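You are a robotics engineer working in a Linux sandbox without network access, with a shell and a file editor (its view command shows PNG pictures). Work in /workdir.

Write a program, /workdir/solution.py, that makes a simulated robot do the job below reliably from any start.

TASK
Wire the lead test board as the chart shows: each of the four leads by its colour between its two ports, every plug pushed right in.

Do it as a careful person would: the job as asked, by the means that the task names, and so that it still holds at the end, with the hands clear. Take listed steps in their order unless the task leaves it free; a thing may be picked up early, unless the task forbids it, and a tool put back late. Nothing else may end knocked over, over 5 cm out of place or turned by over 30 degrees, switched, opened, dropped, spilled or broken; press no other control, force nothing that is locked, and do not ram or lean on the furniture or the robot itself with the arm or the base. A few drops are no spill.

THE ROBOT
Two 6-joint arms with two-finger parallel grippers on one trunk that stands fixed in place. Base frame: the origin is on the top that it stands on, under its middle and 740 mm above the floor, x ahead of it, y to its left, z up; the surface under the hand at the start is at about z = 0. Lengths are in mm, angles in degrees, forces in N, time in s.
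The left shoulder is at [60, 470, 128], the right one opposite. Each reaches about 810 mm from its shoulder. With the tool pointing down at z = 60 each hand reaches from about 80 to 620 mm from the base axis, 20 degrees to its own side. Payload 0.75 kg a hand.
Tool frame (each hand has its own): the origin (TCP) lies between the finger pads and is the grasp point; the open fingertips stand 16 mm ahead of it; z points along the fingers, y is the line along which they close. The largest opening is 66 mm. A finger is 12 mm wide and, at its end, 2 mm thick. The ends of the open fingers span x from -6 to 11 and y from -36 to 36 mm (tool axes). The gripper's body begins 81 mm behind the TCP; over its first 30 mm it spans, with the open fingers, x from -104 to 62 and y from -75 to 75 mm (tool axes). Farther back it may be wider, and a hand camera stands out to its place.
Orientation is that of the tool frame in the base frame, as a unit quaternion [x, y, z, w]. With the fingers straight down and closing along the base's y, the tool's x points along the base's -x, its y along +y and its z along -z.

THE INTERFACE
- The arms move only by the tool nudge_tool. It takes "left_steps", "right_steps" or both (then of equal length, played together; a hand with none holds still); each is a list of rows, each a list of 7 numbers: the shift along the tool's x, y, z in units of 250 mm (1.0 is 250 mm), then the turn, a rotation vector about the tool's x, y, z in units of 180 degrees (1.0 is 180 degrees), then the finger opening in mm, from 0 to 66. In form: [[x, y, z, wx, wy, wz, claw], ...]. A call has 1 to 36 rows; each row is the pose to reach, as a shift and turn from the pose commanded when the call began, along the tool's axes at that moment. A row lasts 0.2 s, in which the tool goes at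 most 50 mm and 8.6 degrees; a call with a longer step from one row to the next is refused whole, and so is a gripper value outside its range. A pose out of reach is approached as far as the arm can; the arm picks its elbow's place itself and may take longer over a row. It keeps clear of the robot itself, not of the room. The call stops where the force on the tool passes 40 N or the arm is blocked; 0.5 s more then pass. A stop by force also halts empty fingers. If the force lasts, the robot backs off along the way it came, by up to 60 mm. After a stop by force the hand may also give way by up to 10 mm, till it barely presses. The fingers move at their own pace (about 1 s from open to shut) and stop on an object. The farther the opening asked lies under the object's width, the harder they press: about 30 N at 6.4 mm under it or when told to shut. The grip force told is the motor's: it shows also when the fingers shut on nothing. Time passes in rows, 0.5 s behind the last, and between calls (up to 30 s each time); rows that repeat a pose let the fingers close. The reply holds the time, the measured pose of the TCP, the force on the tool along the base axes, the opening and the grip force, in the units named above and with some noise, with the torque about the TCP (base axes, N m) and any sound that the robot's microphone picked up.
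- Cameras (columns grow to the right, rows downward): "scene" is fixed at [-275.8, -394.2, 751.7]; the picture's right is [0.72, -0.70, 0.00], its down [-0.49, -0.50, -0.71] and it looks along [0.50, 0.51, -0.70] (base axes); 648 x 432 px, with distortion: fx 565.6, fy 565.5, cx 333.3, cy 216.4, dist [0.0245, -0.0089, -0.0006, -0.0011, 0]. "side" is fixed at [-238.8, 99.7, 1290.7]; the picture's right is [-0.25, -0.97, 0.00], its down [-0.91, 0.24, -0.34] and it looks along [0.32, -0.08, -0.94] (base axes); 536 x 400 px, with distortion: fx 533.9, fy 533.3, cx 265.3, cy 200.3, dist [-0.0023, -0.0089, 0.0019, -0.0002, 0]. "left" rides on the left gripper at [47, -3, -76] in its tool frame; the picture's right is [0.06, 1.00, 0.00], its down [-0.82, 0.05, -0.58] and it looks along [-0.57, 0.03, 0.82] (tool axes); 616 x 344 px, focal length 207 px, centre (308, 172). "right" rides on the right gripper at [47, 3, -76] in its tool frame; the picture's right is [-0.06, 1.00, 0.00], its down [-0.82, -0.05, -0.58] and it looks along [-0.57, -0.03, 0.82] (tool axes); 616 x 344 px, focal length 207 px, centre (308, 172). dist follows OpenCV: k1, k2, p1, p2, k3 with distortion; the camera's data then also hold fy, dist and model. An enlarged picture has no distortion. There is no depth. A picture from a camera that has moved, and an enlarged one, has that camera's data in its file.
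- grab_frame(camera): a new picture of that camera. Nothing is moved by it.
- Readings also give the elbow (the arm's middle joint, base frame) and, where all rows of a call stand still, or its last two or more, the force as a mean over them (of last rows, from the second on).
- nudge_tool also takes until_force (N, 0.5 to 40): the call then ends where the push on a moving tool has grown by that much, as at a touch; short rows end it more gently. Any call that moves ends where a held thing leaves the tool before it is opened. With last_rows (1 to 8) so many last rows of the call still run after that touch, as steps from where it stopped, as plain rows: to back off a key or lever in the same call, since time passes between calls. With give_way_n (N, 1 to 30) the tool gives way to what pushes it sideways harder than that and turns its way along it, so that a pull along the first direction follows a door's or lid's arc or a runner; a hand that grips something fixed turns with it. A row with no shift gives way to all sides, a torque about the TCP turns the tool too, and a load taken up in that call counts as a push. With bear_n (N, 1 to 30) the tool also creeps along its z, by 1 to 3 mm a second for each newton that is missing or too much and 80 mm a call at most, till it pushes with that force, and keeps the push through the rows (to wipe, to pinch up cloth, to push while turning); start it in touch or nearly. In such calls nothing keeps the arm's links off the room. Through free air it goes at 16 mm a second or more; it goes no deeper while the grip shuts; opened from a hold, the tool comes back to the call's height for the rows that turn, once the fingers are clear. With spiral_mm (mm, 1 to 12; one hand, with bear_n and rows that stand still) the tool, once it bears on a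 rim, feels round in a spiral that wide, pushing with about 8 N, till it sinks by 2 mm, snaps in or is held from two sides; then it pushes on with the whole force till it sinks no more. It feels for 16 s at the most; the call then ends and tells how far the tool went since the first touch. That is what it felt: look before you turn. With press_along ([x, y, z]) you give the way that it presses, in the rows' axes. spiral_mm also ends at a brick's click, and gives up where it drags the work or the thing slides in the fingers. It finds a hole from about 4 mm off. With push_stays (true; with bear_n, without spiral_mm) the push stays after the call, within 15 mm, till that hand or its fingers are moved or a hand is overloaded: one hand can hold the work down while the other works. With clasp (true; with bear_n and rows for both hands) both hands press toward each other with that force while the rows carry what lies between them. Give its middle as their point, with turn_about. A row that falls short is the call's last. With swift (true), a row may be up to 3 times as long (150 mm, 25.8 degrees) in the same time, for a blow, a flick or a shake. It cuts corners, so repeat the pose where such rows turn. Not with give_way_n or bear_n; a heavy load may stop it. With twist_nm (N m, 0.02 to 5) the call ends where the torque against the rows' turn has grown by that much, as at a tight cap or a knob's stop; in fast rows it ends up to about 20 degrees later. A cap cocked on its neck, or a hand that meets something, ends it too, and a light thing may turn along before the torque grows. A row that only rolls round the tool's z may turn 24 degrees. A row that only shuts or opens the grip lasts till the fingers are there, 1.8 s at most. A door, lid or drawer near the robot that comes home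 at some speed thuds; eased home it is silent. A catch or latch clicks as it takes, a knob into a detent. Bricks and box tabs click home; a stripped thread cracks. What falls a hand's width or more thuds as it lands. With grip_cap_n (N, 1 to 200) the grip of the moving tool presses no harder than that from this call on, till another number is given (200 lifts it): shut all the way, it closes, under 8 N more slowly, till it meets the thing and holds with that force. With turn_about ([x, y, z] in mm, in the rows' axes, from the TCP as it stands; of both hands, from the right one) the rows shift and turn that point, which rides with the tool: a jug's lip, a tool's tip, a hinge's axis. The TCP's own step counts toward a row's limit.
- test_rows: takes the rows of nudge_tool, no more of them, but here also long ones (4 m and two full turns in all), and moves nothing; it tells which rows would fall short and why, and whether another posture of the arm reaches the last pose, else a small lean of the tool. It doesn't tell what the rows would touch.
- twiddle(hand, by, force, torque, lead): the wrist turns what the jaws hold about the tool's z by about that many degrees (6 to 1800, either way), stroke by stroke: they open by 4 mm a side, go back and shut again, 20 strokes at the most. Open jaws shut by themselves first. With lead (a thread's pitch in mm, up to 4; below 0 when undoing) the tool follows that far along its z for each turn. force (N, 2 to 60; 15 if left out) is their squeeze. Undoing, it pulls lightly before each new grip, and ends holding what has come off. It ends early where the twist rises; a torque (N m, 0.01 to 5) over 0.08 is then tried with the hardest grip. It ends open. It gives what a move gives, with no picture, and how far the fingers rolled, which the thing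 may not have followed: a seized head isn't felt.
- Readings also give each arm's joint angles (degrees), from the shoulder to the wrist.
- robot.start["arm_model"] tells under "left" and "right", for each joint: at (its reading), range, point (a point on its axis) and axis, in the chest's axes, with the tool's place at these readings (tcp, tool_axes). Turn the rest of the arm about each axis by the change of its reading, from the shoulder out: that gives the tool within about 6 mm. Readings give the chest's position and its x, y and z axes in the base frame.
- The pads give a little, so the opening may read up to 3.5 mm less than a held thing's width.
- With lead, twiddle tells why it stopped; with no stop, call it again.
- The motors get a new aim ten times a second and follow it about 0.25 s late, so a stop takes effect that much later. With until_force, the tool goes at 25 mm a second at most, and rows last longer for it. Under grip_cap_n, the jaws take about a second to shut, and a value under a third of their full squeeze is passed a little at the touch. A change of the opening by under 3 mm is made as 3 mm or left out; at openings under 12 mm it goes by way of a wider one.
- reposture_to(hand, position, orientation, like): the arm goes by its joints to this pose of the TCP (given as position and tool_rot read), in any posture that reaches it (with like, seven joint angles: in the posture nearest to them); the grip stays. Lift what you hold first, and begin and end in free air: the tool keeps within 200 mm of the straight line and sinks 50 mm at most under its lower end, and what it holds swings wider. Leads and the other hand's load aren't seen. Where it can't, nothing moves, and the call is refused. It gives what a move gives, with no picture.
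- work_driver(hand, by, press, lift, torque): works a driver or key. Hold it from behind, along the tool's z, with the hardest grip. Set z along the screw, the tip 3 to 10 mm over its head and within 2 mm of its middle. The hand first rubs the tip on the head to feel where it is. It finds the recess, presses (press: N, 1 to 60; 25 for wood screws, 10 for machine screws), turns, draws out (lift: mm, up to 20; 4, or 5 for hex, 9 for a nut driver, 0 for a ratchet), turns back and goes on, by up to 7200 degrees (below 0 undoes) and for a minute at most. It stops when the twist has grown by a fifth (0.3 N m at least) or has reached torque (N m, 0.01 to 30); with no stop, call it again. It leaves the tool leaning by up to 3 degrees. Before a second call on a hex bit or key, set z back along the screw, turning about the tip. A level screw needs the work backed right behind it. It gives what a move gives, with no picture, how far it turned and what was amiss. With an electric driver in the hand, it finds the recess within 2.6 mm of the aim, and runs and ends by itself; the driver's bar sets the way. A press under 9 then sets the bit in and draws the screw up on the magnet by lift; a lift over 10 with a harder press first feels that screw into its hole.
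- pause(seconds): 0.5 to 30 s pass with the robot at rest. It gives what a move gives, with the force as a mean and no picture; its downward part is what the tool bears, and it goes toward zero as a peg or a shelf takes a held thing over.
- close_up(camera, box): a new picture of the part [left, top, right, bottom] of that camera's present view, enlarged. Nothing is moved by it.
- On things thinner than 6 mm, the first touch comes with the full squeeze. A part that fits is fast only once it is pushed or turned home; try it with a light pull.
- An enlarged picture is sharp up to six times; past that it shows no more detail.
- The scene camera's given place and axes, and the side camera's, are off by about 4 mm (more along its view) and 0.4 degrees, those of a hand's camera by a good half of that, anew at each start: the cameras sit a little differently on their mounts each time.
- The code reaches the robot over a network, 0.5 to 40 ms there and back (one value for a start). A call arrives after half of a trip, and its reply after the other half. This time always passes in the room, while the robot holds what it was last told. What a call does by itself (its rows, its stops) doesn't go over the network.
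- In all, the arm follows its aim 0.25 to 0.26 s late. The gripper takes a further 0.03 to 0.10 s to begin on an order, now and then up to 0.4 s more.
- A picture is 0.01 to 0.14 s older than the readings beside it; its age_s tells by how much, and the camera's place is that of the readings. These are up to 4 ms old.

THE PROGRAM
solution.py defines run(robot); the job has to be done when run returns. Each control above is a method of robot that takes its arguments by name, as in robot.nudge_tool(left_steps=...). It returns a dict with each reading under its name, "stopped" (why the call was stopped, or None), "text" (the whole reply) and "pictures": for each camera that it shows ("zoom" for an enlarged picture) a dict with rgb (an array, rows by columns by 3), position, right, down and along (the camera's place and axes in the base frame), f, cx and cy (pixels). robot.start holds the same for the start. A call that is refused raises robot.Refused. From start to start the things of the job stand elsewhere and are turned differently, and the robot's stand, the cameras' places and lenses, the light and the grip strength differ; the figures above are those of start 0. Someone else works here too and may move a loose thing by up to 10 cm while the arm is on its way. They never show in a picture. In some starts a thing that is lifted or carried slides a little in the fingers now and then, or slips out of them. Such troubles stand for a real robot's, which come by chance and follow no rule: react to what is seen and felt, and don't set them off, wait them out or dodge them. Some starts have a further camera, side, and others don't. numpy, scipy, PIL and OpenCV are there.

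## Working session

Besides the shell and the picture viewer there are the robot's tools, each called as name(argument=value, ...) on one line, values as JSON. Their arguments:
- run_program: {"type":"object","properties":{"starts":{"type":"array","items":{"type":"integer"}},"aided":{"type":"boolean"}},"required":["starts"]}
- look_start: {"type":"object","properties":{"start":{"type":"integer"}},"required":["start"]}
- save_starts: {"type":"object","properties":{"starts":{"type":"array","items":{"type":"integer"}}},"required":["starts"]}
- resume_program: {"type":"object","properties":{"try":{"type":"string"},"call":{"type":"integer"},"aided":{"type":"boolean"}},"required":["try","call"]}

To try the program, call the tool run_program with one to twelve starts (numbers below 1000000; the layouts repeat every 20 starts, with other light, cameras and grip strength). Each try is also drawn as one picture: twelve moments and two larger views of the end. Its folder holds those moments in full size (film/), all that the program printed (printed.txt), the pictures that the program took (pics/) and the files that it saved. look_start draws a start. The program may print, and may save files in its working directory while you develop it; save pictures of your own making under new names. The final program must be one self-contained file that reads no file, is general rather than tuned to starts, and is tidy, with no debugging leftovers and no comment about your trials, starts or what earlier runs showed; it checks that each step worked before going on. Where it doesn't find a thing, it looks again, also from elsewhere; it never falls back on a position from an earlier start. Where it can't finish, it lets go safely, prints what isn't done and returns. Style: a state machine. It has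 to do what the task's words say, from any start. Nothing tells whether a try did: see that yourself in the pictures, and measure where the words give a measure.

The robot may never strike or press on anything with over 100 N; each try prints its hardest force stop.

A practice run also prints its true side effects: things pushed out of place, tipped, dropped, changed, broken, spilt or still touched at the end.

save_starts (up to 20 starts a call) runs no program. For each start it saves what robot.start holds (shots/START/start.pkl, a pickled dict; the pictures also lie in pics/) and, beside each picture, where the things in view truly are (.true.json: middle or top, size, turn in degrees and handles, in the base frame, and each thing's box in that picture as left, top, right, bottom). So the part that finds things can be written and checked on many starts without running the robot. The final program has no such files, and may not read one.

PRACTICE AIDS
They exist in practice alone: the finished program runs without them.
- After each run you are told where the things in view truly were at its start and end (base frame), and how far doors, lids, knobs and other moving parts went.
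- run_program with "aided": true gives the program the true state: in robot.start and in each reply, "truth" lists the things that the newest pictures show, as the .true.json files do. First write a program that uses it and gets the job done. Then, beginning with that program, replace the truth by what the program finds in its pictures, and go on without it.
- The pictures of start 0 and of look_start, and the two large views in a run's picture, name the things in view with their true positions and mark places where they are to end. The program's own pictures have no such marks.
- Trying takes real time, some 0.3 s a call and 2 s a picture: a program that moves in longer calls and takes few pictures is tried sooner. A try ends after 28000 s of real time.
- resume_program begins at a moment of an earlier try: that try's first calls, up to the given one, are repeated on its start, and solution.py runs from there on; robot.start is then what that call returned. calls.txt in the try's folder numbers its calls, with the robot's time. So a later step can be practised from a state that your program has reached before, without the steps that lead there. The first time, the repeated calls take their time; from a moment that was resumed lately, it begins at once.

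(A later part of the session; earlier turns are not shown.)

run_program(starts=[600,601,602,603,604,605,606,607,608,609,610,611])

```text
start 600: the program ran to its end; ended at 591 s after 453 calls; force stops 1, the hardest at 40 N; side effects: none; picture: runs/034_start600/film.png
truly, at the start (base frame, mm): red lead middle [155.0, -214.0, 10.0]; red wide plug middle [124.0, -73.0, 13.0], turned 4.0 degrees; red narrow plug middle [168.0, -69.0, 13.0], turned 4.0 degrees; yellow lead middle [129.0, 213.0, 10.0]; yellow wide plug middle [116.0, 68.0, 13.0], turned -176.0 degrees; yellow barrel plug middle [160.0, 71.0, 14.0], turned -176.0 degrees; blue lead middle [225.0, 218.0, 10.0]; blue wide plug middle [212.0, 74.0, 13.0], turned -176.0 degrees; blue narrow plug middle [256.0, 76.0, 13.0], turned -176.0 degrees; green lead middle [251.0, -208.0, 10.0]; green jack plug middle [220.0, -63.0, 14.0], turned 4.0 degrees; green jack plug middle [264.0, -61.0, 14.0], turned 4.0 degrees; lead test board middle [250.0, 6.0, 69.0], turned -86.0 degrees; wiring chart middle [544.0, 55.0, 133.0], turned -91.0 degrees
truly, at the end (base frame, mm): red lead middle [158.0, 189.0, 28.0]; red wide plug middle [297.0, 126.0, 40.0], turned 94.0 degrees; red narrow plug middle [289.0, 280.0, 40.0], turned -86.0 degrees; yellow lead middle [221.0, 130.0, 31.0]; yellow wide plug middle [291.0, 227.0, 40.0], turned -87.0 degrees; yellow barrel plug middle [308.0, -44.0, 40.0], turned -87.0 degrees; blue lead middle [258.0, -32.0, 20.0]; blue wide plug middle [300.0, 72.0, 40.0], turned -87.0 degrees; blue narrow plug middle [318.0, -209.0, 40.0], turned -87.0 degrees; green lead middle [247.0, -226.0, 22.0]; green jack plug middle [314.0, -98.0, 40.0],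 turned -86.0 degrees; green jack plug middle [324.0, -262.0, 40.0], turned -87.0 degrees; blue polishing cloth middle [308.0, 524.0, 18.0], its own corners [[249.0, 597.0, 9.0], [287.0, 515.0, 1.0], [296.0, 469.0, 4.0], [362.0, 604.0, 1.0]], 26% lying open; purple t-shirt middle [369.0, -567.0, 44.0], its own corners (two of the hem, then the upper outer ends) [[462.0, -559.0, 4.0], [358.0, -586.0, 2.0], [449.0, -439.0, 12.0], [437.0, -627.0, 1.0]], the middle of its top edge [258.0, -536.0, 4.0], 12% lying open; lead test board middle [250.0, 6.0, 69.0], turned -87.0 degrees
All eight plugs are in as the chart shows.

start 601: the program ran to its end; ended at 525 s after 400 calls; force stops 0; side effects: none; picture: runs/034_start601/film.png
truly, at the start (base frame, mm): red lead middle [205.0, -214.0, 10.0]; red wide plug middle [181.0, -71.0, 13.0], turned 1.0 degrees; red narrow plug middle [225.0, -69.0, 13.0], turned 1.0 degrees; yellow lead middle [200.0, 215.0, 10.0]; yellow wide plug middle [180.0, 70.0, 13.0], turned -179.0 degrees; yellow barrel plug middle [224.0, 71.0, 14.0], turned -179.0 degrees; blue lead middle [297.0, 215.0, 10.0]; blue wide plug middle [276.0, 71.0, 13.0], turned -179.0 degrees; blue narrow plug middle [320.0, 71.0, 13.0], turned -179.0 degrees; green lead middle [301.0, -213.0, 10.0]; green jack plug middle [277.0, -66.0, 14.0], turned 1.0 degrees; green jack plug middle [321.0, -66.0, 14.0], turned 1.0 degrees; lead test board middle [310.0, 1.0, 69.0], turned -89.0 degrees; wiring chart middle [598.0, 42.0, 133.0], turned -90.0 degrees
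truly, at the end (base frame, mm): red lead middle [272.0, 147.0, 25.0]; red wide plug middle [364.0, 119.0, 40.0], turned -89.0 degrees; red narrow plug middle [363.0, 274.0, 40.0], turned -89.0 degrees; yellow lead middle [296.0, 124.0, 21.0]; yellow wide plug middle [363.0, 220.0, 40.0], turned -89.0 degrees; yellow barrel plug middle [366.0, -51.0, 40.0], turned -90.0 degrees; blue lead middle [317.0, -36.0, 20.0]; blue wide plug middle [365.0, 65.0, 40.0], turned -90.0 degrees; blue narrow plug middle [368.0, -216.0, 40.0], turned -90.0 degrees; green lead middle [296.0, -230.0, 23.0]; green jack plug middle [370.0, -105.0, 40.0], turned -89.0 degrees; green jack plug middle [371.0, -270.0, 40.0], turned -90.0 degrees; blue polishing cloth middle [359.0, 524.0, 18.0], its own corners [[299.0, 597.0, 9.0], [337.0, 515.0, 1.0], [346.0, 469.0, 4.0], [412.0, 604.0, 1.0]], 26% lying open; purple t-shirt middle [418.0, -568.0, 44.0], its own corners (two of the hem, then the upper outer ends) [[512.0, -560.0, 4.0], [408.0, -587.0, 2.0], [499.0, -439.0, 12.0], [487.0, -627.0, 1.0]], the middle of its top edge [308.0, -536.0, 4.0], 12% lying open; lead test board middle [311.0, 1.0, 69.0], turned -89.0 degrees
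All eight plugs are in as the chart shows.

start 602: the program ran to its end; ended at 611 s after 458 calls; force stops 0; side effects: none; picture: runs/034_start602/film.png
truly, at the start (base frame, mm): red lead middle [230.0, -254.0, 10.0]; red wide plug middle [213.0, -110.0, 13.0], turned -2.0 degrees; red narrow plug middle [257.0, -110.0, 13.0], turned -2.0 degrees; yellow lead middle [243.0, 174.0, 10.0]; yellow wide plug middle [217.0, 31.0, 13.0], turned 178.0 degrees; yellow barrel plug middle [261.0, 29.0, 14.0], turned 178.0 degrees; blue lead middle [339.0, 171.0, 10.0]; blue wide plug middle [313.0, 28.0, 13.0], turned 178.0 degrees; blue narrow plug middle [357.0, 26.0, 13.0], turned 178.0 degrees; green lead middle [326.0, -257.0, 10.0]; green jack plug middle [309.0, -109.0, 14.0], turned -2.0 degrees; green jack plug middle [353.0, -111.0, 14.0], turned -2.0 degrees; lead test board middle [345.0, -43.0, 69.0], turned -92.0 degrees; wiring chart middle [632.0, 4.0, 133.0], turned -92.0 degrees; blue polishing cloth middle [409.0, 474.0, 18.0], its own corners [[349.0, 547.0, 9.0], [387.0, 465.0, 1.0], [396.0, 419.0, 4.0], [462.0, 554.0, 1.0]], 26% lying open
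truly, at the end (base frame, mm): red lead middle [279.0, 145.0, 20.0]; red wide plug middle [404.0, 72.0, 40.0], turned -92.0 degrees; red narrow plug middle [409.0, 227.0, 40.0], turned -92.0 degrees; yellow lead middle [329.0, 82.0, 30.0]; yellow wide plug middle [407.0, 173.0, 40.0], turned -92.0 degrees; yellow barrel plug middle [399.0, -98.0, 40.0], turned -92.0 degrees; blue lead middle [352.0, -81.0, 19.0]; blue wide plug middle [402.0, 18.0, 40.0], turned -92.0 degrees; blue narrow plug middle [394.0, -263.0, 40.0], turned -92.0 degrees; green lead middle [320.0, -272.0, 22.0]; green jack plug middle [400.0, -152.0, 40.0], turned -91.0 degrees; green jack plug middle [395.0, -317.0, 40.0], turned -92.0 degrees; blue polishing cloth middle [409.0, 474.0, 18.0], its own corners [[349.0, 547.0, 9.0], [387.0, 465.0, 1.0], [396.0, 419.0, 4.0], [462.0, 554.0, 1.0]], 26% lying open; purple t-shirt middle [468.0, -618.0, 44.0], its own corners (two of the hem, then the upper outer ends) [[562.0, -610.0, 4.0], [458.0, -637.0, 2.0], [549.0, -489.0, 12.0], [537.0, -677.0, 1.0]], the middle of its top edge [358.0, -586.0, 4.0], 12% lying open; lead test board middle [346.0, -43.0, 69.0], turned -92.0 degrees; wiring chart middle [632.0, 4.0, 133.0], turned -92.0 degrees
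All eight plugs are in as the chart shows.

start 603: the program ran to its end; ended at 496 s after 370 calls; force stops 0; side effects: none; picture: runs/034_start603/film.png
truly, at the start (base frame, mm): red lead middle [255.0, -100.0, 10.0]; red wide plug middle [233.0, 44.0, 13.0], turned 0.0 degrees; red narrow plug middle [277.0, 44.0, 13.0], turned 0.0 degrees; yellow lead middle [254.0, 329.0, 10.0]; yellow wide plug middle [232.0, 185.0, 13.0], turned -180.0 degrees; yellow barrel plug middle [276.0, 184.0, 14.0], turned -180.0 degrees; blue lead middle [350.0, 328.0, 10.0]; blue wide plug middle [328.0, 185.0, 13.0], turned -180.0 degrees; blue narrow plug middle [372.0, 184.0, 13.0], turned -180.0 degrees; green lead middle [351.0, -99.0, 10.0]; green jack plug middle [328.0, 47.0, 14.0], turned 0.0 degrees; green jack plug middle [372.0, 47.0, 14.0], turned 0.0 degrees; lead test board middle [362.0, 114.0, 69.0], turned -90.0 degrees; wiring chart middle [642.0, 122.0, 133.0], turned -88.0 degrees; blue polishing cloth middle [409.0, 624.0, 18.0], its own corners [[349.0, 697.0, 9.0], [387.0, 615.0, 1.0], [396.0, 569.0, 4.0], [462.0, 704.0, 1.0]], 26% lying open
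truly, at the end (base frame, mm): red lead middle [353.0, 251.0, 24.0]; red wide plug middle [417.0, 231.0, 40.0], turned -90.0 degrees; red narrow plug middle [418.0, 386.0, 40.0], turned -90.0 degrees; yellow lead middle [355.0, 234.0, 25.0]; yellow wide plug middle [417.0, 332.0, 40.0], turned -90.0 degrees; yellow barrel plug middle [418.0, 62.0, 40.0], turned -90.0 degrees; blue lead middle [371.0, 85.0, 23.0]; blue wide plug middle [417.0, 178.0, 40.0], turned -90.0 degrees; blue narrow plug middle [419.0, -103.0, 40.0], turned -90.0 degrees; green lead middle [347.0, -114.0, 21.0]; green jack plug middle [421.0, 8.0, 40.0], turned -90.0 degrees; green jack plug middle [422.0, -157.0, 40.0], turned -90.0 degrees; blue polishing cloth middle [409.0, 624.0, 18.0], its own corners [[349.0, 697.0, 9.0], [387.0, 615.0, 1.0], [396.0, 569.0, 4.0], [462.0, 704.0, 1.0]], 26% lying open; purple t-shirt middle [468.0, -468.0, 44.0], its own corners (two of the hem, then the upper outer ends) [[562.0, -460.0, 4.0], [458.0, -487.0, 2.0], [549.0, -339.0, 12.0], [537.0, -527.0, 1.0]], the middle of its top edge [358.0, -436.0, 4.0], 12% lying open; lead test board middle [363.0, 115.0, 69.0], turned -90.0 degrees
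All eight plugs are in as the chart shows.

start 604: the program ran to its end; ended at 655 s after 491 calls; force stops 0; side effects: none; picture: runs/034_start604/film.png
truly, at the start (base frame, mm): red lead middle [252.0, -243.0, 10.0]; red wide plug middle [233.0, -99.0, 13.0], turned -1.0 degrees; red narrow plug middle [277.0, -100.0, 13.0], turned -1.0 degrees; yellow lead middle [261.0, 185.0, 10.0]; yellow wide plug middle [236.0, 42.0, 13.0], turned 179.0 degrees; yellow barrel plug middle [280.0, 40.0, 14.0], turned 179.0 degrees; blue lead middle [358.0, 182.0, 10.0]; blue wide plug middle [332.0, 39.0, 13.0], turned 179.0 degrees; blue narrow plug middle [376.0, 38.0, 13.0], turned 179.0 degrees; green lead middle [348.0, -245.0, 10.0]; green jack plug middle [329.0, -98.0, 14.0], turned -1.0 degrees; green jack plug middle [373.0, -99.0, 14.0], turned -1.0 degrees; lead test board middle [365.0, -32.0, 69.0], turned -91.0 degrees; wiring chart middle [645.0, -35.0, 133.0], turned -90.0 degrees
truly, at the end (base frame, mm): red lead middle [328.0, 161.0, 25.0]; red wide plug middle [423.0, 85.0, 40.0], turned -92.0 degrees; red narrow plug middle [427.0, 239.0, 41.0], turned -91.0 degrees; yellow lead middle [353.0, 93.0, 22.0]; yellow wide plug middle [425.0, 186.0, 40.0], turned -92.0 degrees; yellow barrel plug middle [419.0, -86.0, 40.0], turned -92.0 degrees; blue lead middle [372.0, -68.0, 24.0]; blue wide plug middle [422.0, 31.0, 40.0], turned -93.0 degrees; blue narrow plug middle [416.0, -250.0, 40.0], turned -92.0 degrees; green lead middle [288.0, -221.0, 20.0]; green jack plug middle [422.0, -140.0, 40.0], turned -91.0 degrees; green jack plug middle [418.0, -305.0, 40.0], turned -92.0 degrees; blue polishing cloth middle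 [408.0, 474.0, 18.0], its own corners [[349.0, 547.0, 9.0], [387.0, 465.0, 1.0], [396.0, 419.0, 4.0], [462.0, 554.0, 1.0]], 26% lying open; purple t-shirt middle [469.0, -617.0, 44.0], its own corners (two of the hem, then the upper outer ends) [[562.0, -609.0, 4.0], [458.0, -636.0, 2.0], [549.0, -489.0, 12.0], [537.0, -677.0, 1.0]], the middle of its top edge [358.0, -586.0, 4.0], 12% lying open; lead test board middle [366.0, -32.0, 69.0], turned -91.0 degrees
All eight plugs are in as the chart shows.

start 605: the program ran to its end; ended at 590 s after 454 calls; force stops 0; side effects: none; picture: runs/034_start605/film.png
truly, at the start (base frame, mm): red lead middle [186.0, -227.0, 10.0]; red wide plug middle [161.0, -84.0, 13.0], turned 1.0 degrees; red narrow plug middle [205.0, -82.0, 13.0], turned 1.0 degrees; yellow lead middle [179.0, 202.0, 10.0]; yellow wide plug middle [159.0, 57.0, 13.0], turned -179.0 degrees; yellow barrel plug middle [203.0, 58.0, 14.0], turned -179.0 degrees; blue lead middle [275.0, 202.0, 10.0]; blue wide plug middle [255.0, 59.0, 13.0], turned -179.0 degrees; blue narrow plug middle [299.0, 59.0, 13.0], turned -179.0 degrees; green lead middle [282.0, -225.0, 10.0]; green jack plug middle [257.0, -79.0, 14.0], turned 1.0 degrees; green jack plug middle [301.0, -78.0, 14.0], turned 1.0 degrees; lead test board middle [290.0, -11.0, 69.0], turned -89.0 degrees; wiring chart middle [580.0, 6.0, 133.0], turned -92.0 degrees; blue polishing cloth middle [358.0, 524.0, 18.0], its own corners [[299.0, 597.0, 9.0], [337.0, 515.0, 1.0], [346.0, 469.0, 4.0], [412.0, 604.0, 1.0]], 26% lying open
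truly, at the end (base frame, mm): red lead middle [242.0, 178.0, 25.0]; red wide plug middle [344.0, 107.0, 40.0], turned -89.0 degrees; red narrow plug middle [342.0, 262.0, 40.0], turned -89.0 degrees; yellow lead middle [272.0, 111.0, 22.0]; yellow wide plug middle [343.0, 208.0, 40.0], turned -89.0 degrees; yellow barrel plug middle [347.0, -63.0, 40.0], turned -90.0 degrees; blue lead middle [299.0, -50.0, 20.0]; blue wide plug middle [345.0, 53.0, 40.0], turned -90.0 degrees; blue narrow plug middle [350.0, -228.0, 40.0], turned -89.0 degrees; green lead middle [278.0, -243.0, 23.0]; green jack plug middle [351.0, -117.0, 40.0], turned -88.0 degrees; green jack plug middle [354.0, -282.0, 40.0], turned -90.0 degrees; blue polishing cloth middle [358.0, 524.0, 18.0], its own corners [[299.0, 597.0, 9.0], [337.0, 515.0, 1.0], [346.0, 469.0, 4.0], [412.0, 604.0, 1.0]], 26% lying open; purple t-shirt middle [419.0, -567.0, 44.0], its own corners (two of the hem, then the upper outer ends) [[512.0, -559.0, 4.0], [408.0, -586.0, 2.0], [499.0, -439.0, 12.0], [487.0, -627.0, 1.0]], the middle of its top edge [308.0, -536.0, 4.0], 12% lying open; lead test board middle [292.0, -11.0, 69.0], turned -89.0 degrees
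All eight plugs are in as the chart shows.

start 606: the program ran to its end; ended at 521 s after 388 calls; force stops 0; side effects: none; picture: runs/034_start606/film.png
truly, at the start (base frame, mm): red lead middle [231.0, -266.0, 10.0]; red wide plug middle [212.0, -122.0, 13.0], turned -1.0 degrees; red narrow plug middle [256.0, -122.0, 13.0], turned -1.0 degrees; yellow lead middle [241.0, 163.0, 10.0]; yellow wide plug middle [215.0, 19.0, 13.0], turned 179.0 degrees; yellow barrel plug middle [259.0, 18.0, 14.0], turned 179.0 degrees; blue lead middle [337.0, 160.0, 10.0]; blue wide plug middle [311.0, 17.0, 13.0], turned 179.0 degrees; blue narrow plug middle [355.0, 15.0, 13.0], turned 179.0 degrees; green lead middle [327.0, -268.0, 10.0]; green jack plug middle [308.0, -121.0, 14.0], turned -1.0 degrees; green jack plug middle [352.0, -122.0, 14.0], turned -1.0 degrees; lead test board middle [344.0, -54.0, 69.0], turned -91.0 degrees; wiring chart middle [637.0, -33.0, 133.0], turned -87.0 degrees; purple t-shirt middle [468.0, -618.0, 44.0], its own corners (two of the hem, then the upper outer ends) [[562.0, -610.0, 4.0], [458.0, -637.0, 2.0], [549.0, -489.0, 12.0], [537.0, -677.0, 1.0]], the middle of its top edge [358.0, -586.0, 4.0], 12% lying open
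truly, at the end (base frame, mm): red lead middle [325.0, 86.0, 21.0]; red wide plug middle [401.0, 61.0, 41.0], turned -91.0 degrees; red narrow plug middle [406.0, 216.0, 40.0], turned -91.0 degrees; yellow lead middle [336.0, 63.0, 24.0]; yellow wide plug middle [404.0, 162.0, 40.0], turned -91.0 degrees; yellow barrel plug middle [398.0, -109.0, 40.0], turned -92.0 degrees; blue lead middle [350.0, -92.0, 21.0]; blue wide plug middle [400.0, 8.0, 40.0], turned -92.0 degrees; blue narrow plug middle [394.0, -273.0, 40.0], turned -93.0 degrees; green lead middle [308.0, -278.0, 20.0]; green jack plug middle [400.0, -163.0, 40.0], turned -91.0 degrees; green jack plug middle [396.0, -328.0, 40.0], turned -92.0 degrees; blue polishing cloth middle [409.0, 474.0, 18.0], its own corners [[349.0, 547.0, 9.0], [387.0, 465.0, 1.0], [396.0, 419.0, 4.0], [462.0, 554.0, 1.0]], 26% lying open; purple t-shirt middle [468.0, -618.0, 44.0], its own corners (two of the hem, then the upper outer ends) [[562.0, -610.0, 4.0], [458.0, -637.0, 2.0], [549.0, -489.0, 12.0], [537.0, -677.0, 1.0]], the middle of its top edge [358.0, -586.0, 4.0], 12% lying open; lead test board middle [344.0, -54.0, 69.0], turned -91.0 degrees
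All eight plugs are in as the chart shows.

start 607: the program ran to its end; ended at 592 s after 449 calls; force stops 0; side effects: none; picture: runs/034_start607/film.png
truly, at the start (base frame, mm): red lead middle [190.0, -202.0, 10.0]; red wide plug middle [170.0, -58.0, 13.0], turned -1.0 degrees; red narrow plug middle [214.0, -58.0, 13.0], turned -1.0 degrees; yellow lead middle [197.0, 227.0, 10.0]; yellow wide plug middle [173.0, 83.0, 13.0], turned 179.0 degrees; yellow barrel plug middle [217.0, 82.0, 14.0], turned 179.0 degrees; blue lead middle [293.0, 224.0, 10.0]; blue wide plug middle [269.0, 81.0, 13.0], turned 179.0 degrees; blue narrow plug middle [313.0, 80.0, 13.0], turned 179.0 degrees; green lead middle [286.0, -203.0, 10.0]; green jack plug middle [266.0, -56.0, 14.0], turned -1.0 degrees; green jack plug middle [310.0, -57.0, 14.0], turned -1.0 degrees; lead test board middle [301.0, 10.0, 69.0], turned -91.0 degrees; wiring chart middle [595.0, 15.0, 133.0], turned -90.0 degrees
truly, at the end (base frame, mm): red lead middle [262.0, 213.0, 26.0]; red wide plug middle [361.0, 128.0, 40.0], turned -94.0 degrees; red narrow plug middle [365.0, 282.0, 41.0], turned -91.0 degrees; yellow lead middle [286.0, 137.0, 24.0]; yellow wide plug middle [364.0, 229.0, 40.0], turned -92.0 degrees; yellow barrel plug middle [358.0, -43.0, 40.0], turned -92.0 degrees; blue lead middle [308.0, -26.0, 20.0]; blue wide plug middle [360.0, 74.0, 40.0], turned -93.0 degrees; blue narrow plug middle [355.0, -208.0, 40.0], turned -91.0 degrees; green lead middle [276.0, -215.0, 21.0]; green jack plug middle [360.0, -97.0, 40.0], turned -91.0 degrees; green jack plug middle [356.0, -262.0, 40.0], turned -92.0 degrees; blue polishing cloth middle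 [358.0, 524.0, 18.0], its own corners [[299.0, 597.0, 9.0], [337.0, 515.0, 1.0], [346.0, 469.0, 4.0], [412.0, 604.0, 1.0]], 26% lying open; purple t-shirt middle [419.0, -567.0, 44.0], its own corners (two of the hem, then the upper outer ends) [[512.0, -559.0, 4.0], [408.0, -586.0, 2.0], [499.0, -439.0, 12.0], [487.0, -627.0, 1.0]], the middle of its top edge [308.0, -536.0, 4.0], 12% lying open; lead test board middle [304.0, 11.0, 69.0], turned -91.0 degrees
All eight plugs are in as the chart shows.

start 608: the program ran to its end; ended at 563 s after 424 calls; force stops 0; side effects: none; picture: runs/034_start608/film.png
truly, at the start (base frame, mm): red lead middle [185.0, -225.0, 10.0]; red wide plug middle [161.0, -82.0, 13.0], turned 1.0 degrees; red narrow plug middle [205.0, -80.0, 13.0], turned 1.0 degrees; yellow lead middle [180.0, 204.0, 10.0]; yellow wide plug middle [159.0, 59.0, 13.0], turned -179.0 degrees; yellow barrel plug middle [203.0, 60.0, 14.0], turned -179.0 degrees; blue lead middle [276.0, 204.0, 10.0]; blue wide plug middle [255.0, 61.0, 13.0], turned -179.0 degrees; blue narrow plug middle [299.0, 60.0, 13.0], turned -179.0 degrees; green lead middle [281.0, -224.0, 10.0]; green jack plug middle [257.0, -77.0, 14.0], turned 1.0 degrees; green jack plug middle [301.0, -77.0, 14.0], turned 1.0 degrees; lead test board middle [290.0, -10.0, 69.0], turned -89.0 degrees; wiring chart middle [575.0, 47.0, 133.0], turned -90.0 degrees; blue polishing cloth middle [359.0, 524.0, 18.0], its own corners [[299.0, 597.0, 9.0], [337.0, 515.0, 1.0], [346.0, 469.0, 4.0], [412.0, 604.0, 1.0]], 26% lying open
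truly, at the end (base frame, mm): red lead middle [213.0, 186.0, 22.0]; red wide plug middle [344.0, 108.0, 41.0], turned -89.0 degrees; red narrow plug middle [343.0, 263.0, 40.0], turned -89.0 degrees; yellow lead middle [268.0, 115.0, 30.0]; yellow wide plug middle [343.0, 209.0, 40.0], turned -90.0 degrees; yellow barrel plug middle [346.0, -62.0, 40.0], turned -90.0 degrees; blue lead middle [295.0, -45.0, 20.0]; blue wide plug middle [345.0, 54.0, 40.0], turned -89.0 degrees; blue narrow plug middle [348.0, -226.0, 40.0], turned -91.0 degrees; green lead middle [273.0, -240.0, 23.0]; green jack plug middle [350.0, -116.0, 40.0], turned -89.0 degrees; green jack plug middle [352.0, -281.0, 40.0], turned -90.0 degrees; blue polishing cloth middle [359.0, 524.0, 18.0], its own corners [[299.0, 597.0, 9.0], [337.0, 515.0, 1.0], [346.0, 469.0, 4.0], [412.0, 604.0, 1.0]], 26% lying open; purple t-shirt middle [418.0, -568.0, 44.0], its own corners (two of the hem, then the upper outer ends) [[512.0, -560.0, 4.0], [408.0, -587.0, 2.0], [499.0, -439.0, 12.0], [487.0, -627.0, 1.0]], the middle of its top edge [308.0, -536.0, 4.0], 12% lying open; lead test board middle [291.0, -9.0, 69.0], turned -89.0 degrees; wiring chart middle [575.0, 47.0, 133.0], turned -90.0 degrees
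All eight plugs are in as the chart shows.

start 609: the program ran to its end; ended at 548 s after 408 calls; force stops 0; side effects: none; picture: runs/034_start609/film.png
truly, at the start (base frame, mm): red lead middle [250.0, -254.0, 10.0]; red wide plug middle [229.0, -110.0, 13.0], turned -1.0 degrees; red narrow plug middle [273.0, -110.0, 13.0], turned -1.0 degrees; yellow lead middle [254.0, 175.0, 10.0]; yellow wide plug middle [231.0, 31.0, 13.0], turned 179.0 degrees; yellow barrel plug middle [275.0, 30.0, 14.0], turned 179.0 degrees; blue lead middle [351.0, 173.0, 10.0]; blue wide plug middle [327.0, 30.0, 13.0], turned 179.0 degrees; blue narrow plug middle [371.0, 29.0, 13.0], turned 179.0 degrees; green lead middle [346.0, -255.0, 10.0]; green jack plug middle [325.0, -108.0, 14.0], turned -1.0 degrees; green jack plug middle [369.0, -108.0, 14.0], turned -1.0 degrees; lead test board middle [360.0, -41.0, 69.0], turned -91.0 degrees; wiring chart middle [645.0, -35.0, 133.0], turned -90.0 degrees
truly, at the end (base frame, mm): red lead middle [329.0, 105.0, 20.0]; red wide plug middle [417.0, 76.0, 40.0], turned -91.0 degrees; red narrow plug middle [419.0, 230.0, 40.0], turned -91.0 degrees; yellow lead middle [349.0, 76.0, 25.0]; yellow wide plug middle [418.0, 176.0, 40.0], turned -90.0 degrees; yellow barrel plug middle [415.0, -94.0, 40.0], turned -91.0 degrees; blue lead middle [365.0, -79.0, 21.0]; blue wide plug middle [416.0, 22.0, 40.0], turned -91.0 degrees; blue narrow plug middle [414.0, -259.0, 40.0], turned -91.0 degrees; green lead middle [327.0, -265.0, 21.0]; green jack plug middle [418.0, -149.0, 40.0], turned -90.0 degrees; green jack plug middle [416.0, -313.0, 40.0], turned -91.0 degrees; blue polishing cloth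 middle [408.0, 474.0, 18.0], its own corners [[349.0, 547.0, 9.0], [387.0, 465.0, 1.0], [396.0, 419.0, 4.0], [462.0, 554.0, 1.0]], 26% lying open; purple t-shirt middle [469.0, -617.0, 44.0], its own corners (two of the hem, then the upper outer ends) [[562.0, -609.0, 4.0], [458.0, -636.0, 2.0], [549.0, -489.0, 12.0], [537.0, -677.0, 1.0]], the middle of its top edge [358.0, -586.0, 4.0], 12% lying open; lead test board middle [361.0, -41.0, 69.0], turned -91.0 degrees
All eight plugs are in as the chart shows.

start 610: the program ran to its end; ended at 597 s after 451 calls; force stops 0; side effects: none; picture: runs/034_start610/film.png
truly, at the start (base frame, mm): red lead middle [198.0, -213.0, 10.0]; red wide plug middle [174.0, -70.0, 13.0], turned 1.0 degrees; red narrow plug middle [218.0, -68.0, 13.0], turned 1.0 degrees; yellow lead middle [193.0, 216.0, 10.0]; yellow wide plug middle [173.0, 72.0, 13.0], turned -179.0 degrees; yellow barrel plug middle [217.0, 72.0, 14.0], turned -179.0 degrees; blue lead middle [289.0, 216.0, 10.0]; blue wide plug middle [269.0, 73.0, 13.0], turned -179.0 degrees; blue narrow plug middle [313.0, 72.0, 13.0], turned -179.0 degrees; green lead middle [294.0, -211.0, 10.0]; green jack plug middle [270.0, -65.0, 14.0], turned 1.0 degrees; green jack plug middle [314.0, -64.0, 14.0], turned 1.0 degrees; lead test board middle [303.0, 2.0, 69.0], turned -89.0 degrees; wiring chart middle [585.0, 7.0, 133.0], turned -90.0 degrees; blue polishing cloth middle [358.0, 524.0, 18.0], its own corners [[299.0, 597.0, 9.0], [337.0, 515.0, 1.0], [346.0, 469.0, 4.0], [412.0, 604.0, 1.0]], 26% lying open
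truly, at the end (base frame, mm): red lead middle [230.0, 190.0, 21.0]; red wide plug middle [358.0, 121.0, 40.0], turned -90.0 degrees; red narrow plug middle [356.0, 275.0, 41.0], turned -88.0 degrees; yellow lead middle [283.0, 125.0, 30.0]; yellow wide plug middle [356.0, 222.0, 40.0], turned -90.0 degrees; yellow barrel plug middle [360.0, -50.0, 40.0], turned -90.0 degrees; blue lead middle [313.0, -34.0, 21.0]; blue wide plug middle [358.0, 67.0, 40.0], turned -90.0 degrees; blue narrow plug middle [362.0, -215.0, 40.0], turned -90.0 degrees; green lead middle [275.0, -221.0, 20.0]; green jack plug middle [364.0, -104.0, 40.0], turned -89.0 degrees; green jack plug middle [365.0, -269.0, 40.0], turned -90.0 degrees; blue polishing cloth middle [358.0, 524.0, 18.0], its own corners [[299.0, 597.0, 9.0], [337.0, 515.0, 1.0], [346.0, 469.0, 4.0], [412.0, 604.0, 1.0]], 26% lying open; purple t-shirt middle [419.0, -567.0, 44.0], its own corners (two of the hem, then the upper outer ends) [[512.0, -559.0, 4.0], [408.0, -586.0, 2.0], [499.0, -439.0, 12.0], [487.0, -627.0, 1.0]], the middle of its top edge [308.0, -536.0, 4.0], 12% lying open; lead test board middle [305.0, 3.0, 69.0], turned -89.0 degrees
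All eight plugs are in as the chart shows.

start 611: the program ran to its end; ended at 571 s after 432 calls; force stops 0; side effects: none; picture: runs/034_start611/film.png
truly, at the start (base frame, mm): red lead middle [241.0, -175.0, 10.0]; red wide plug middle [218.0, -32.0, 13.0], turned 1.0 degrees; red narrow plug middle [262.0, -31.0, 13.0], turned 1.0 degrees; yellow lead middle [236.0, 253.0, 10.0]; yellow wide plug middle [216.0, 109.0, 13.0], turned -179.0 degrees; yellow barrel plug middle [260.0, 109.0, 14.0], turned -179.0 degrees; blue lead middle [333.0, 253.0, 10.0]; blue wide plug middle [312.0, 110.0, 13.0], turned -179.0 degrees; blue narrow plug middle [356.0, 109.0, 13.0], turned -179.0 degrees; green lead middle [337.0, -174.0, 10.0]; green jack plug middle [313.0, -28.0, 14.0], turned 1.0 degrees; green jack plug middle [357.0, -27.0, 14.0], turned 1.0 degrees; lead test board middle [347.0, 40.0, 69.0], turned -89.0 degrees; wiring chart middle [642.0, 86.0, 133.0], turned -89.0 degrees
truly, at the end (base frame, mm): red lead middle [274.0, 235.0, 21.0]; red wide plug middle [401.0, 158.0, 40.0], turned -89.0 degrees; red narrow plug middle [400.0, 312.0, 40.0], turned -89.0 degrees; yellow lead middle [325.0, 164.0, 30.0]; yellow wide plug middle [400.0, 259.0, 40.0], turned -89.0 degrees; yellow barrel plug middle [403.0, -12.0, 40.0], turned -90.0 degrees; blue lead middle [351.0, 5.0, 21.0]; blue wide plug middle [402.0, 104.0, 40.0], turned -90.0 degrees; blue narrow plug middle [405.0, -176.0, 40.0], turned -93.0 degrees; green lead middle [319.0, -186.0, 21.0]; green jack plug middle [407.0, -67.0, 40.0], turned -89.0 degrees; green jack plug middle [409.0, -231.0, 40.0], turned -90.0 degrees; blue polishing cloth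 middle [408.0, 574.0, 18.0], its own corners [[349.0, 647.0, 9.0], [387.0, 565.0, 1.0], [396.0, 519.0, 4.0], [462.0, 654.0, 1.0]], 26% lying open; purple t-shirt middle [468.0, -517.0, 44.0], its own corners (two of the hem, then the upper outer ends) [[562.0, -509.0, 4.0], [458.0, -536.0, 2.0], [549.0, -389.0, 12.0], [537.0, -577.0, 1.0]], the middle of its top edge [358.0, -486.0, 4.0], 12% lying open; lead test board middle [348.0, 40.0, 69.0], turned -89.0 degrees
All eight plugs are in as the chart shows.
```

```bash
cd /workdir; cat runs/034_start600/printed.txt; ls runs/034_start600; grep -v "grab_frame\|close_up" runs/034_start600/calls.txt | awk 'NF>4' | head; cat dev/allzoom.py; grep -l "turned 9[0-9]\.\|turned 8[0-9]\." runs/*/printed.txt 2>/dev/null | head; cat dev/p_plug.py | head -120
```

```text
All eight plugs are in as the chart shows.
calls.txt
film
film.png
pics
printed.txt
solution.py
import sys,glob,cv2,numpy as np
d=glob.glob('runs/'+sys.argv[1]+'*')[0]; lo,hi=(int(sys.argv[2]),int(sys.argv[3])) if len(sys.argv)>3 else (0,9999)
z=[(int(f.split('/')[-1].split('_')[0]),f) for f in glob.glob(d+'/pics/*_zoom.png')]
z=sorted(x for x in z if lo<=x[0]<=hi); ims=[]
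for n,f in z:
    im=cv2.resize(cv2.imread(f),(176,98),interpolation=cv2.INTER_AREA)[::-1,::-1].copy(); cv2.putText(im,str(n),(2,13),0,0.45,(0,255,255),1); ims.append(im)
while len(ims)%10: ims.append(ims[0]*0)
cv2.imwrite(sys.argv[4] if len(sys.argv)>4 else 'v/a.png',np.vstack([np.hstack(ims[i:i+10]) for i in range(0,len(ims),10)]))
# ---------------------------------------------------------------- plugs
# Plug frame: origin where the metal tip leaves the body, x along the tip, z up when it lies flat.

Shape = namedtuple("Shape", "width height body tip tip_width round")
SHAPES = {"wide": Shape(17.0, 10.0, 30.0, 9.0, 12.0, False),
          "narrow": Shape(14.0, 10.0, 26.0, 6.0, 8.4, False),
          "barrel": Shape(12.0, 12.0, 30.0, 10.0, 5.5, True),
          "jack": Shape(12.0, 12.0, 28.0, 14.0, 3.5, True)}
SLEEVE_LENGTH, SLEEVE_RADII, EDGE_RADIUS, ROUND_REAR = 10.0, (3.4, 2.4), 1.6, 0.8
COLOURS = ("red", "yellow", "blue", "green")


def girth(shape, roll):
    """How wide a plug is between the fingers if it is rolled by so many degrees."""
    sides = np.array([shape.width, shape.height]) - 2 * EDGE_RADIUS
    return shape.width if shape.round else sides @ np.abs(rot(0, math.radians(roll))[1, 1:]) + 2 * EDGE_RADIUS


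def upright(pose):
    """The same axis, rolled so that z points up as far as it can."""
    along = pose[:3, 0]
    across = unit(np.cross([0, 0, 1], along))
    return frame(pose[:3, 3], np.column_stack([along, across, np.cross(along, across)]))


def roll_of(pose):
    """Degrees, up to a quarter turn either way, by which a plug is rolled; its two broad faces are alike."""
    return (math.degrees(math.atan2(pose[2, 1], pose[2, 2])) + 90) % 180 - 90


def chroma(rgb, colour):
    """How far each pixel leans toward one lead colour, in grey levels."""
    r, g, b = (rgb[..., i].astype(np.float32) for i in range(3))
    return {"red": lambda: r - np.maximum(g, b) - np.maximum(g - b, b - g),
            "yellow": lambda: np.minimum(r, 1.25 * g) - b - np.maximum(g - r, 0),
            "blue": lambda: b - np.maximum(r, g) - 0.5 * np.maximum(r - g, 0),
            "green": lambda: g - np.maximum(r, b) - 0.5 * np.maximum(b - r - 30, 0)}[colour]()


def tint(picture, colour):
    """About 1 on the lead's colour, lit or shaded, and 0 elsewhere."""
    if colour not in picture.tints:
        picture.tints[colour] = np.maximum(chroma(picture.smooth, colour), 0) * 2.5 / (picture.smooth.max(2) + 90)
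    return picture.tints[colour]


def cone_outline(rear, front, radii, eye, gap, slack, rims=(False, False)):
    """The silhouette of a cone along x; `rims` asks for the arcs at its rear and front."""
    bearing, distance = math.atan2(eye[2], eye[1]), math.hypot(eye[1], eye[2])
    slope = (radii[1] - radii[0]) / (front - rear)
    graze = math.acos(np.clip((radii[0] + slope * (eye[0] - rear)) / distance, -1, 1))
    parts = []
    for angle in (bearing + graze, bearing - graze):
        out = np.array([0, math.cos(angle), math.sin(angle)])
        start, end = np.array([rear, 0, 0]) + radii[0] * out, np.array([front, 0, 0]) + radii[1] * out
        parts.append((line_points(start, end, max(2, round((front - rear) / gap))), end - start, out, STEP, slack))
    for wanted, x, radius, way in zip(rims, (rear, front), radii, (-1, 1)):
        if wanted:
            faces_eye = way * (eye[0] - x) > 0
            angle = bearing + faces_eye * np.pi + np.linspace(-1.15, 1.15, max(3, round(2.6 * radius / gap)))
            out = np.c_[0 * angle, np.cos(angle), np.sin(angle)]
            points = np.array([x, 0, 0]) + radius * out
            parts.append((points, np.cross([1, 0, 0], out), out + [3 * way, 0, 0], STEP, slack))
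    return parts


def plug_outline(shape):
    """The model function for the coloured parts of a plug: its body and its sleeve."""
    low = np.array([-shape.body, -shape.width / 2, -shape.height / 2])
    high = np.array([0, shape.width / 2, shape.height / 2])

    def model(eye, picture):
        gap = max(0.6, 3.5 * np.linalg.norm(eye) / picture.focal[0])
        if shape.round:
            radius = shape.width / 2 - 0.1
            body = Outline(cone_outline(ROUND_REAR - shape.body, 0, (radius, radius), eye, gap, 0.1, (True, True)))
        else:
            body = Outline(box_outline(low, high, EDGE_RADIUS, eye, gap, STEP, 0.1))
        sleeve = Outline(cone_outline(-shape.body - SLEEVE_LENGTH, -shape.body, SLEEVE_RADII[::-1], eye, gap, 0.15))
        body.keep(~sight_meets_box(body.point, eye, (-shape.body - 40, -3.5, -3.5), (-shape.body, 3.5, 3.5)))
        sleeve.keep(~sight_meets_box(sleeve.point, eye, low - 0.5, high + 0.5))
        return body.join(sleeve)
    return model
```

View /workdir/runs/034_start600/film.png

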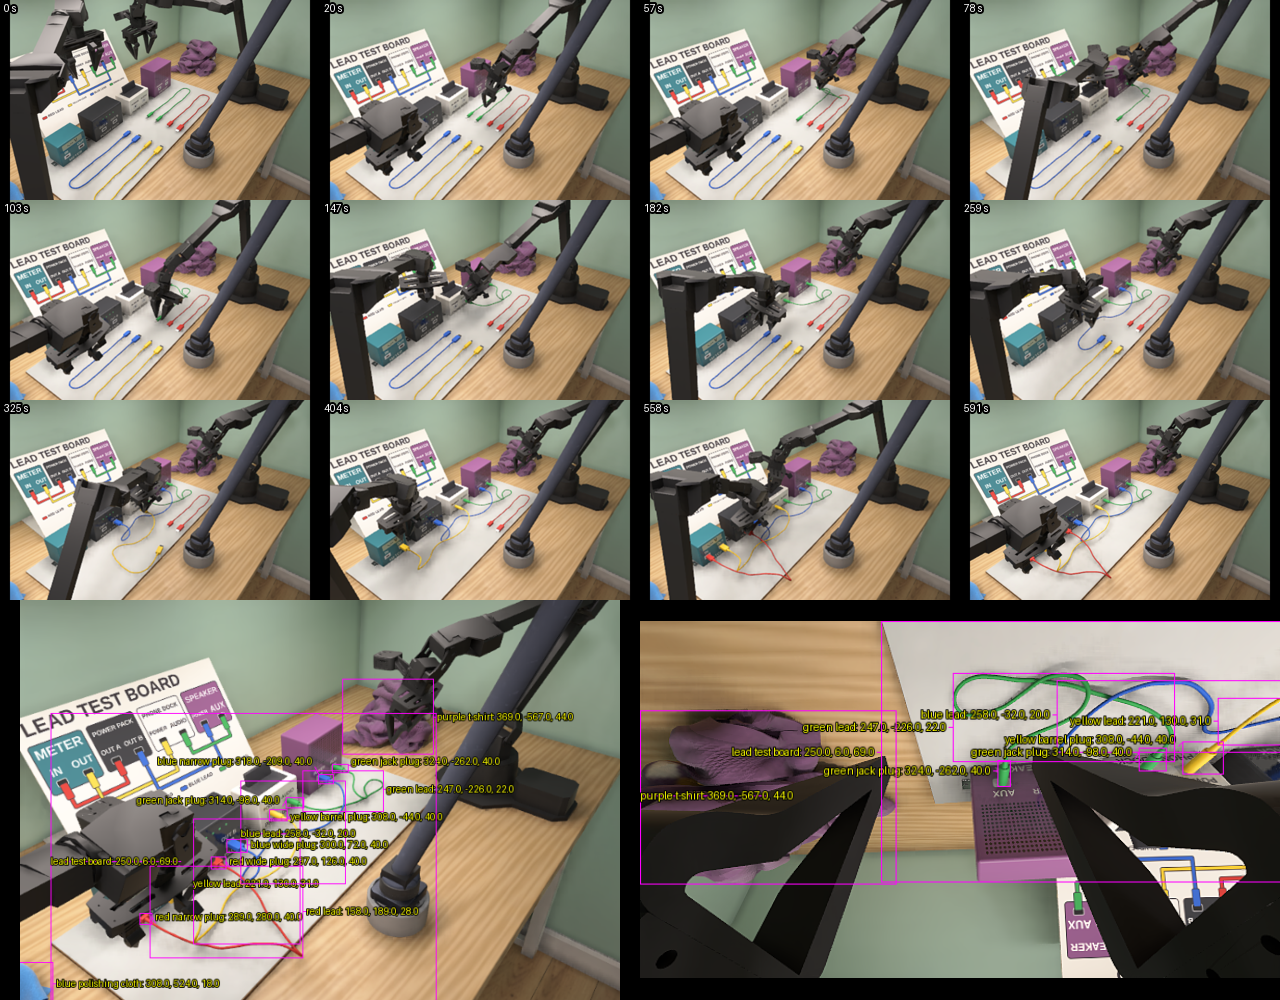

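```bash
cd /workdir; python dev/allzoom.py 034_start600 300 9999 v/a.png; tail -130 runs/034_start600/calls.txt | awk '{printf "%s:%s:%s ", $1,$2,substr($4,1,5)}'; ls runs/034_start600/pics | sort -n | grep png | tail -45 | tr '\n' ' '
```

```text
324:426.5:nudge 325:428.4:nudge 326:430.9:nudge 327:431.0:grab_ 328:431.1:close 329:432.7:nudge 330:432.7:close 331:434.4:nudge 332:436.3:nudge 333:437.4:nudge 334:438.4:nudge 335:440.3:nudge 336:441.8:nudge 337:441.8:close 338:441.9:grab_ 339:448.1:nudge 340:448.1:grab_ 341:450.2:nudge 342:452.1:nudge 343:454.1:nudge 344:456.8:nudge 345:460.4:nudge 346:460.4:grab_ 347:460.5:close 348:462.1:nudge 349:462.1:close 350:463.7:nudge 351:465.6:nudge 352:466.5:nudge 353:467.4:nudge 354:469.4:nudge 355:471.1:nudge 356:476.2:nudge 357:476.3:grab_ 358:477.7:nudge 359:481.3:nudge 360:481.3:grab_ 361:484.4:nudge 362:485.7:nudge 363:486.6:nudge 364:487.6:nudge 365:488.7:nudge 366:490.0:nudge 367:490.0:close 368:490.1:grab_ 369:491.4:nudge 370:492.9:nudge 371:493.8:nudge 372:494.7:nudge 373:495.7:nudge 374:496.6:nudge 375:498.1:nudge 376:499.6:nudge 377:500.6:nudge 378:501.5:nudge 379:502.4:nudge 380:503.3:nudge 381:504.2:nudge 382:505.2:nudge 383:506.1:nudge 384:509.5:nudge 385:511.4:nudge 386:512.9:nudge 387:517.0:nudge 388:518.2:nudge 389:518.2:close 390:518.2:grab_ 391:521.0:nudge 392:521.0:grab_ 393:521.2:close 394:522.8:nudge 395:522.8:close 396:526.7:nudge 397:526.7:grab_ 398:526.9:close 399:528.5:nudge 400:528.5:close 401:529.8:nudge 402:531.7:nudge 403:533.7:nudge 404:535.4:nudge 405:538.7:nudge 406:538.8:grab_ 407:540.2:nudge 408:542.8:nudge 409:542.8:grab_ 410:545.6:nudge 411:547.2:nudge 412:548.6:nudge 413:548.6:close 414:548.7:grab_ 415:550.0:nudge 416:551.5:nudge 417:553.0:nudge 418:554.5:nudge 419:556.1:nudge 420:557.6:nudge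 421:558.7:nudge 422:558.7:close 423:558.8:grab_ 424:560.1:nudge 425:561.5:nudge 426:562.4:nudge 427:563.3:nudge 428:564.2:nudge 429:565.1:nudge 430:566.0:nudge 431:567.0:nudge 432:567.9:nudge 433:570.2:nudge 434:572.2:nudge 435:573.7:nudge 436:577.0:nudge 437:578.1:nudge 438:578.2:close 439:578.2:grab_ 440:580.1:nudge 441:580.1:close 442:580.2:grab_ 443:582.2:nudge 444:582.2:close 445:582.2:grab_ 446:584.8:nudge 447:587.1:nudge 448:587.1:close 449:587.2:grab_ 450:589.3:nudge 451:589.3:close 452:589.4:grab_ 453:591.1:nudge 348_zoom.png 349_left.png 352_right.png 353_zoom.png 355_zoom.png 360_zoom.png 361_right.png 363_right.png 369_right.png 370_zoom.png 372_zoom.png 379_zoom.png 380_right.png 382_right.png 389_left.png 390_zoom.png 392_zoom.png 401_left.png 404_right.png 411_zoom.png 412_left.png 434_zoom.png 435_left.png 437_left.png 438_zoom.png 440_zoom.png 442_left.png 443_zoom.png 446_zoom.png 452_left.png 455_right.png 459_zoom.png 460_left.png 469_zoom.png 470_left.png 485_zoom.png 486_left.png 488_zoom.png 489_left.png 491_zoom.png 492_left.png 496_zoom.png 497_right.png 499_zoom.png 500_right.png 
```

View /workdir/v/a.png

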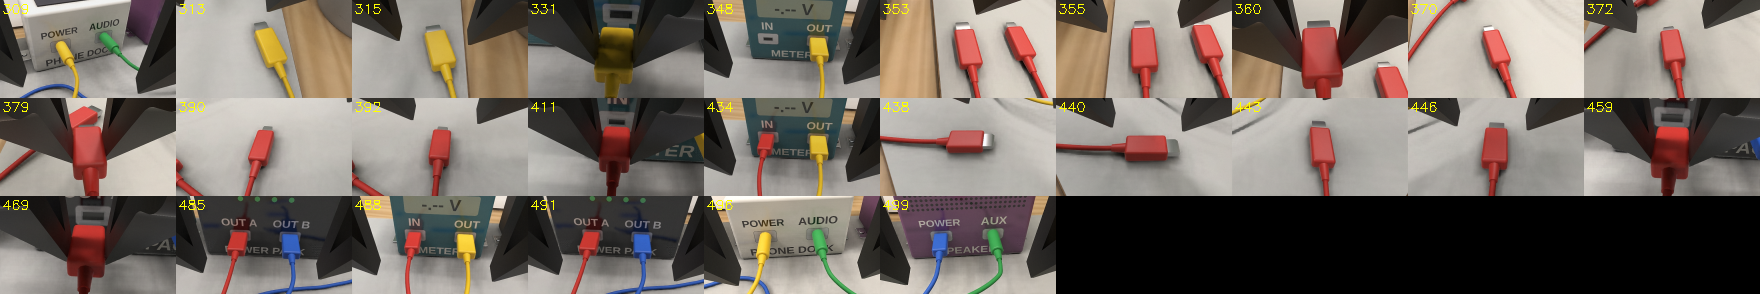

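```bash
cd /workdir; python - <<'E'
import cv2,numpy as np
d='runs/034_start600/pics/'
ims=[cv2.imread(d+f'{n}_zoom.png')[::-1,::-1] for n in (355,446,459,469,485,491)]
ims=[cv2.resize(i,(616,344)) for i in ims]
cv2.imwrite('v/a.png',np.vstack([np.hstack(ims[:3]),np.hstack(ims[3:])]))
E
cp solution.py dev/solution_clean3.py; mkdir -p dev/bak8; cp dev/p_*.py dev/bak8/; md5sum solution.py runs/034_start600/solution.py
```

```text
b31f46b68ef7c1b032d1e79a52029209  solution.py
b31f46b68ef7c1b032d1e79a52029209  runs/034_start600/solution.py
```

View /workdir/v/a.png

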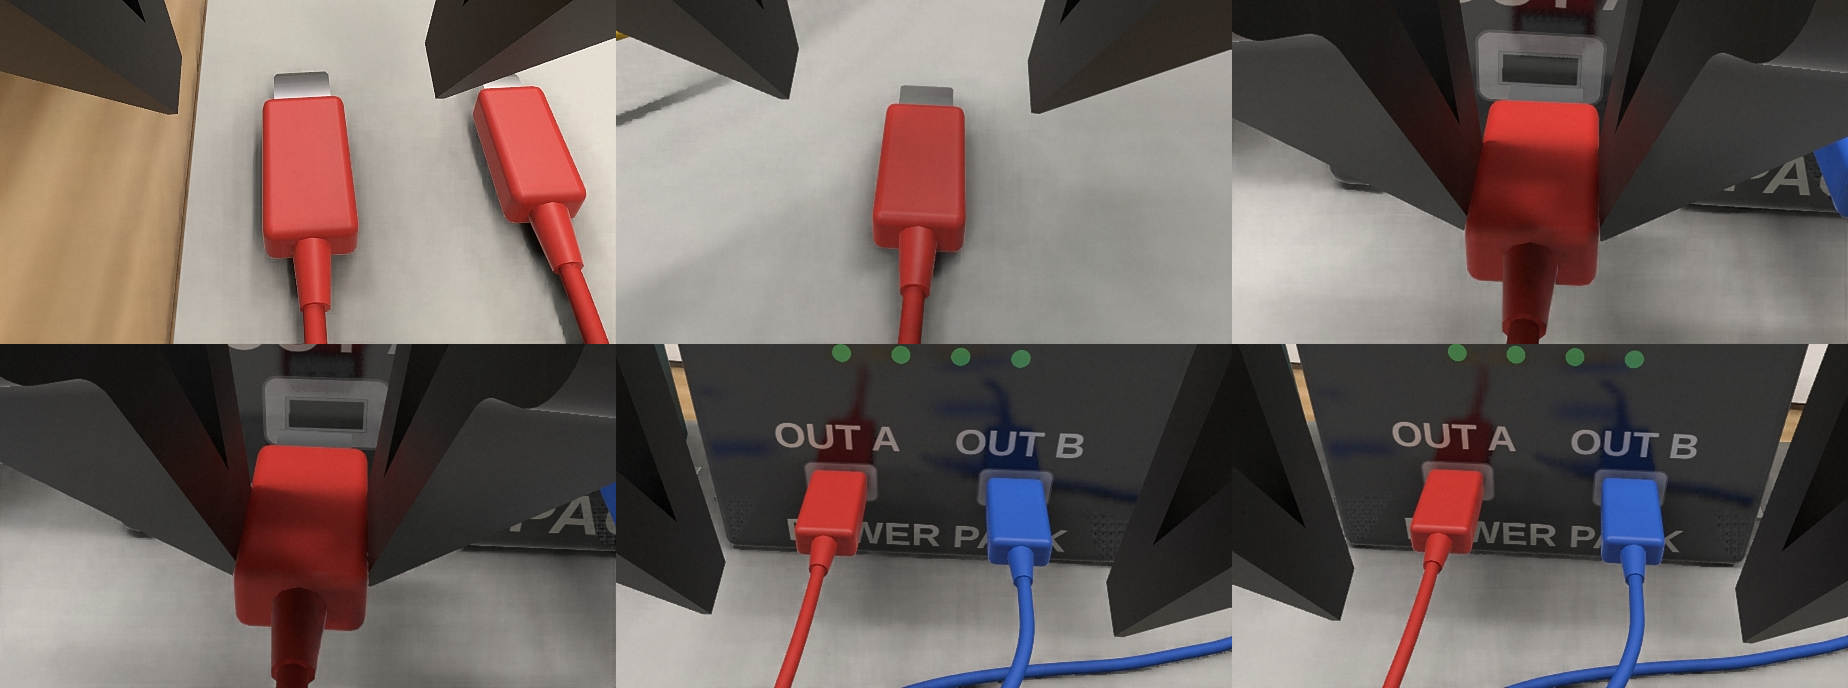

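```bash
cd /workdir; cat > solution.py <<'E'
def run(robot):
    print([line for line in robot.start["text"].splitlines() if "heard" in line or "stopped" in line], robot.start["time_s"])
E
```

```text
(no output)
```

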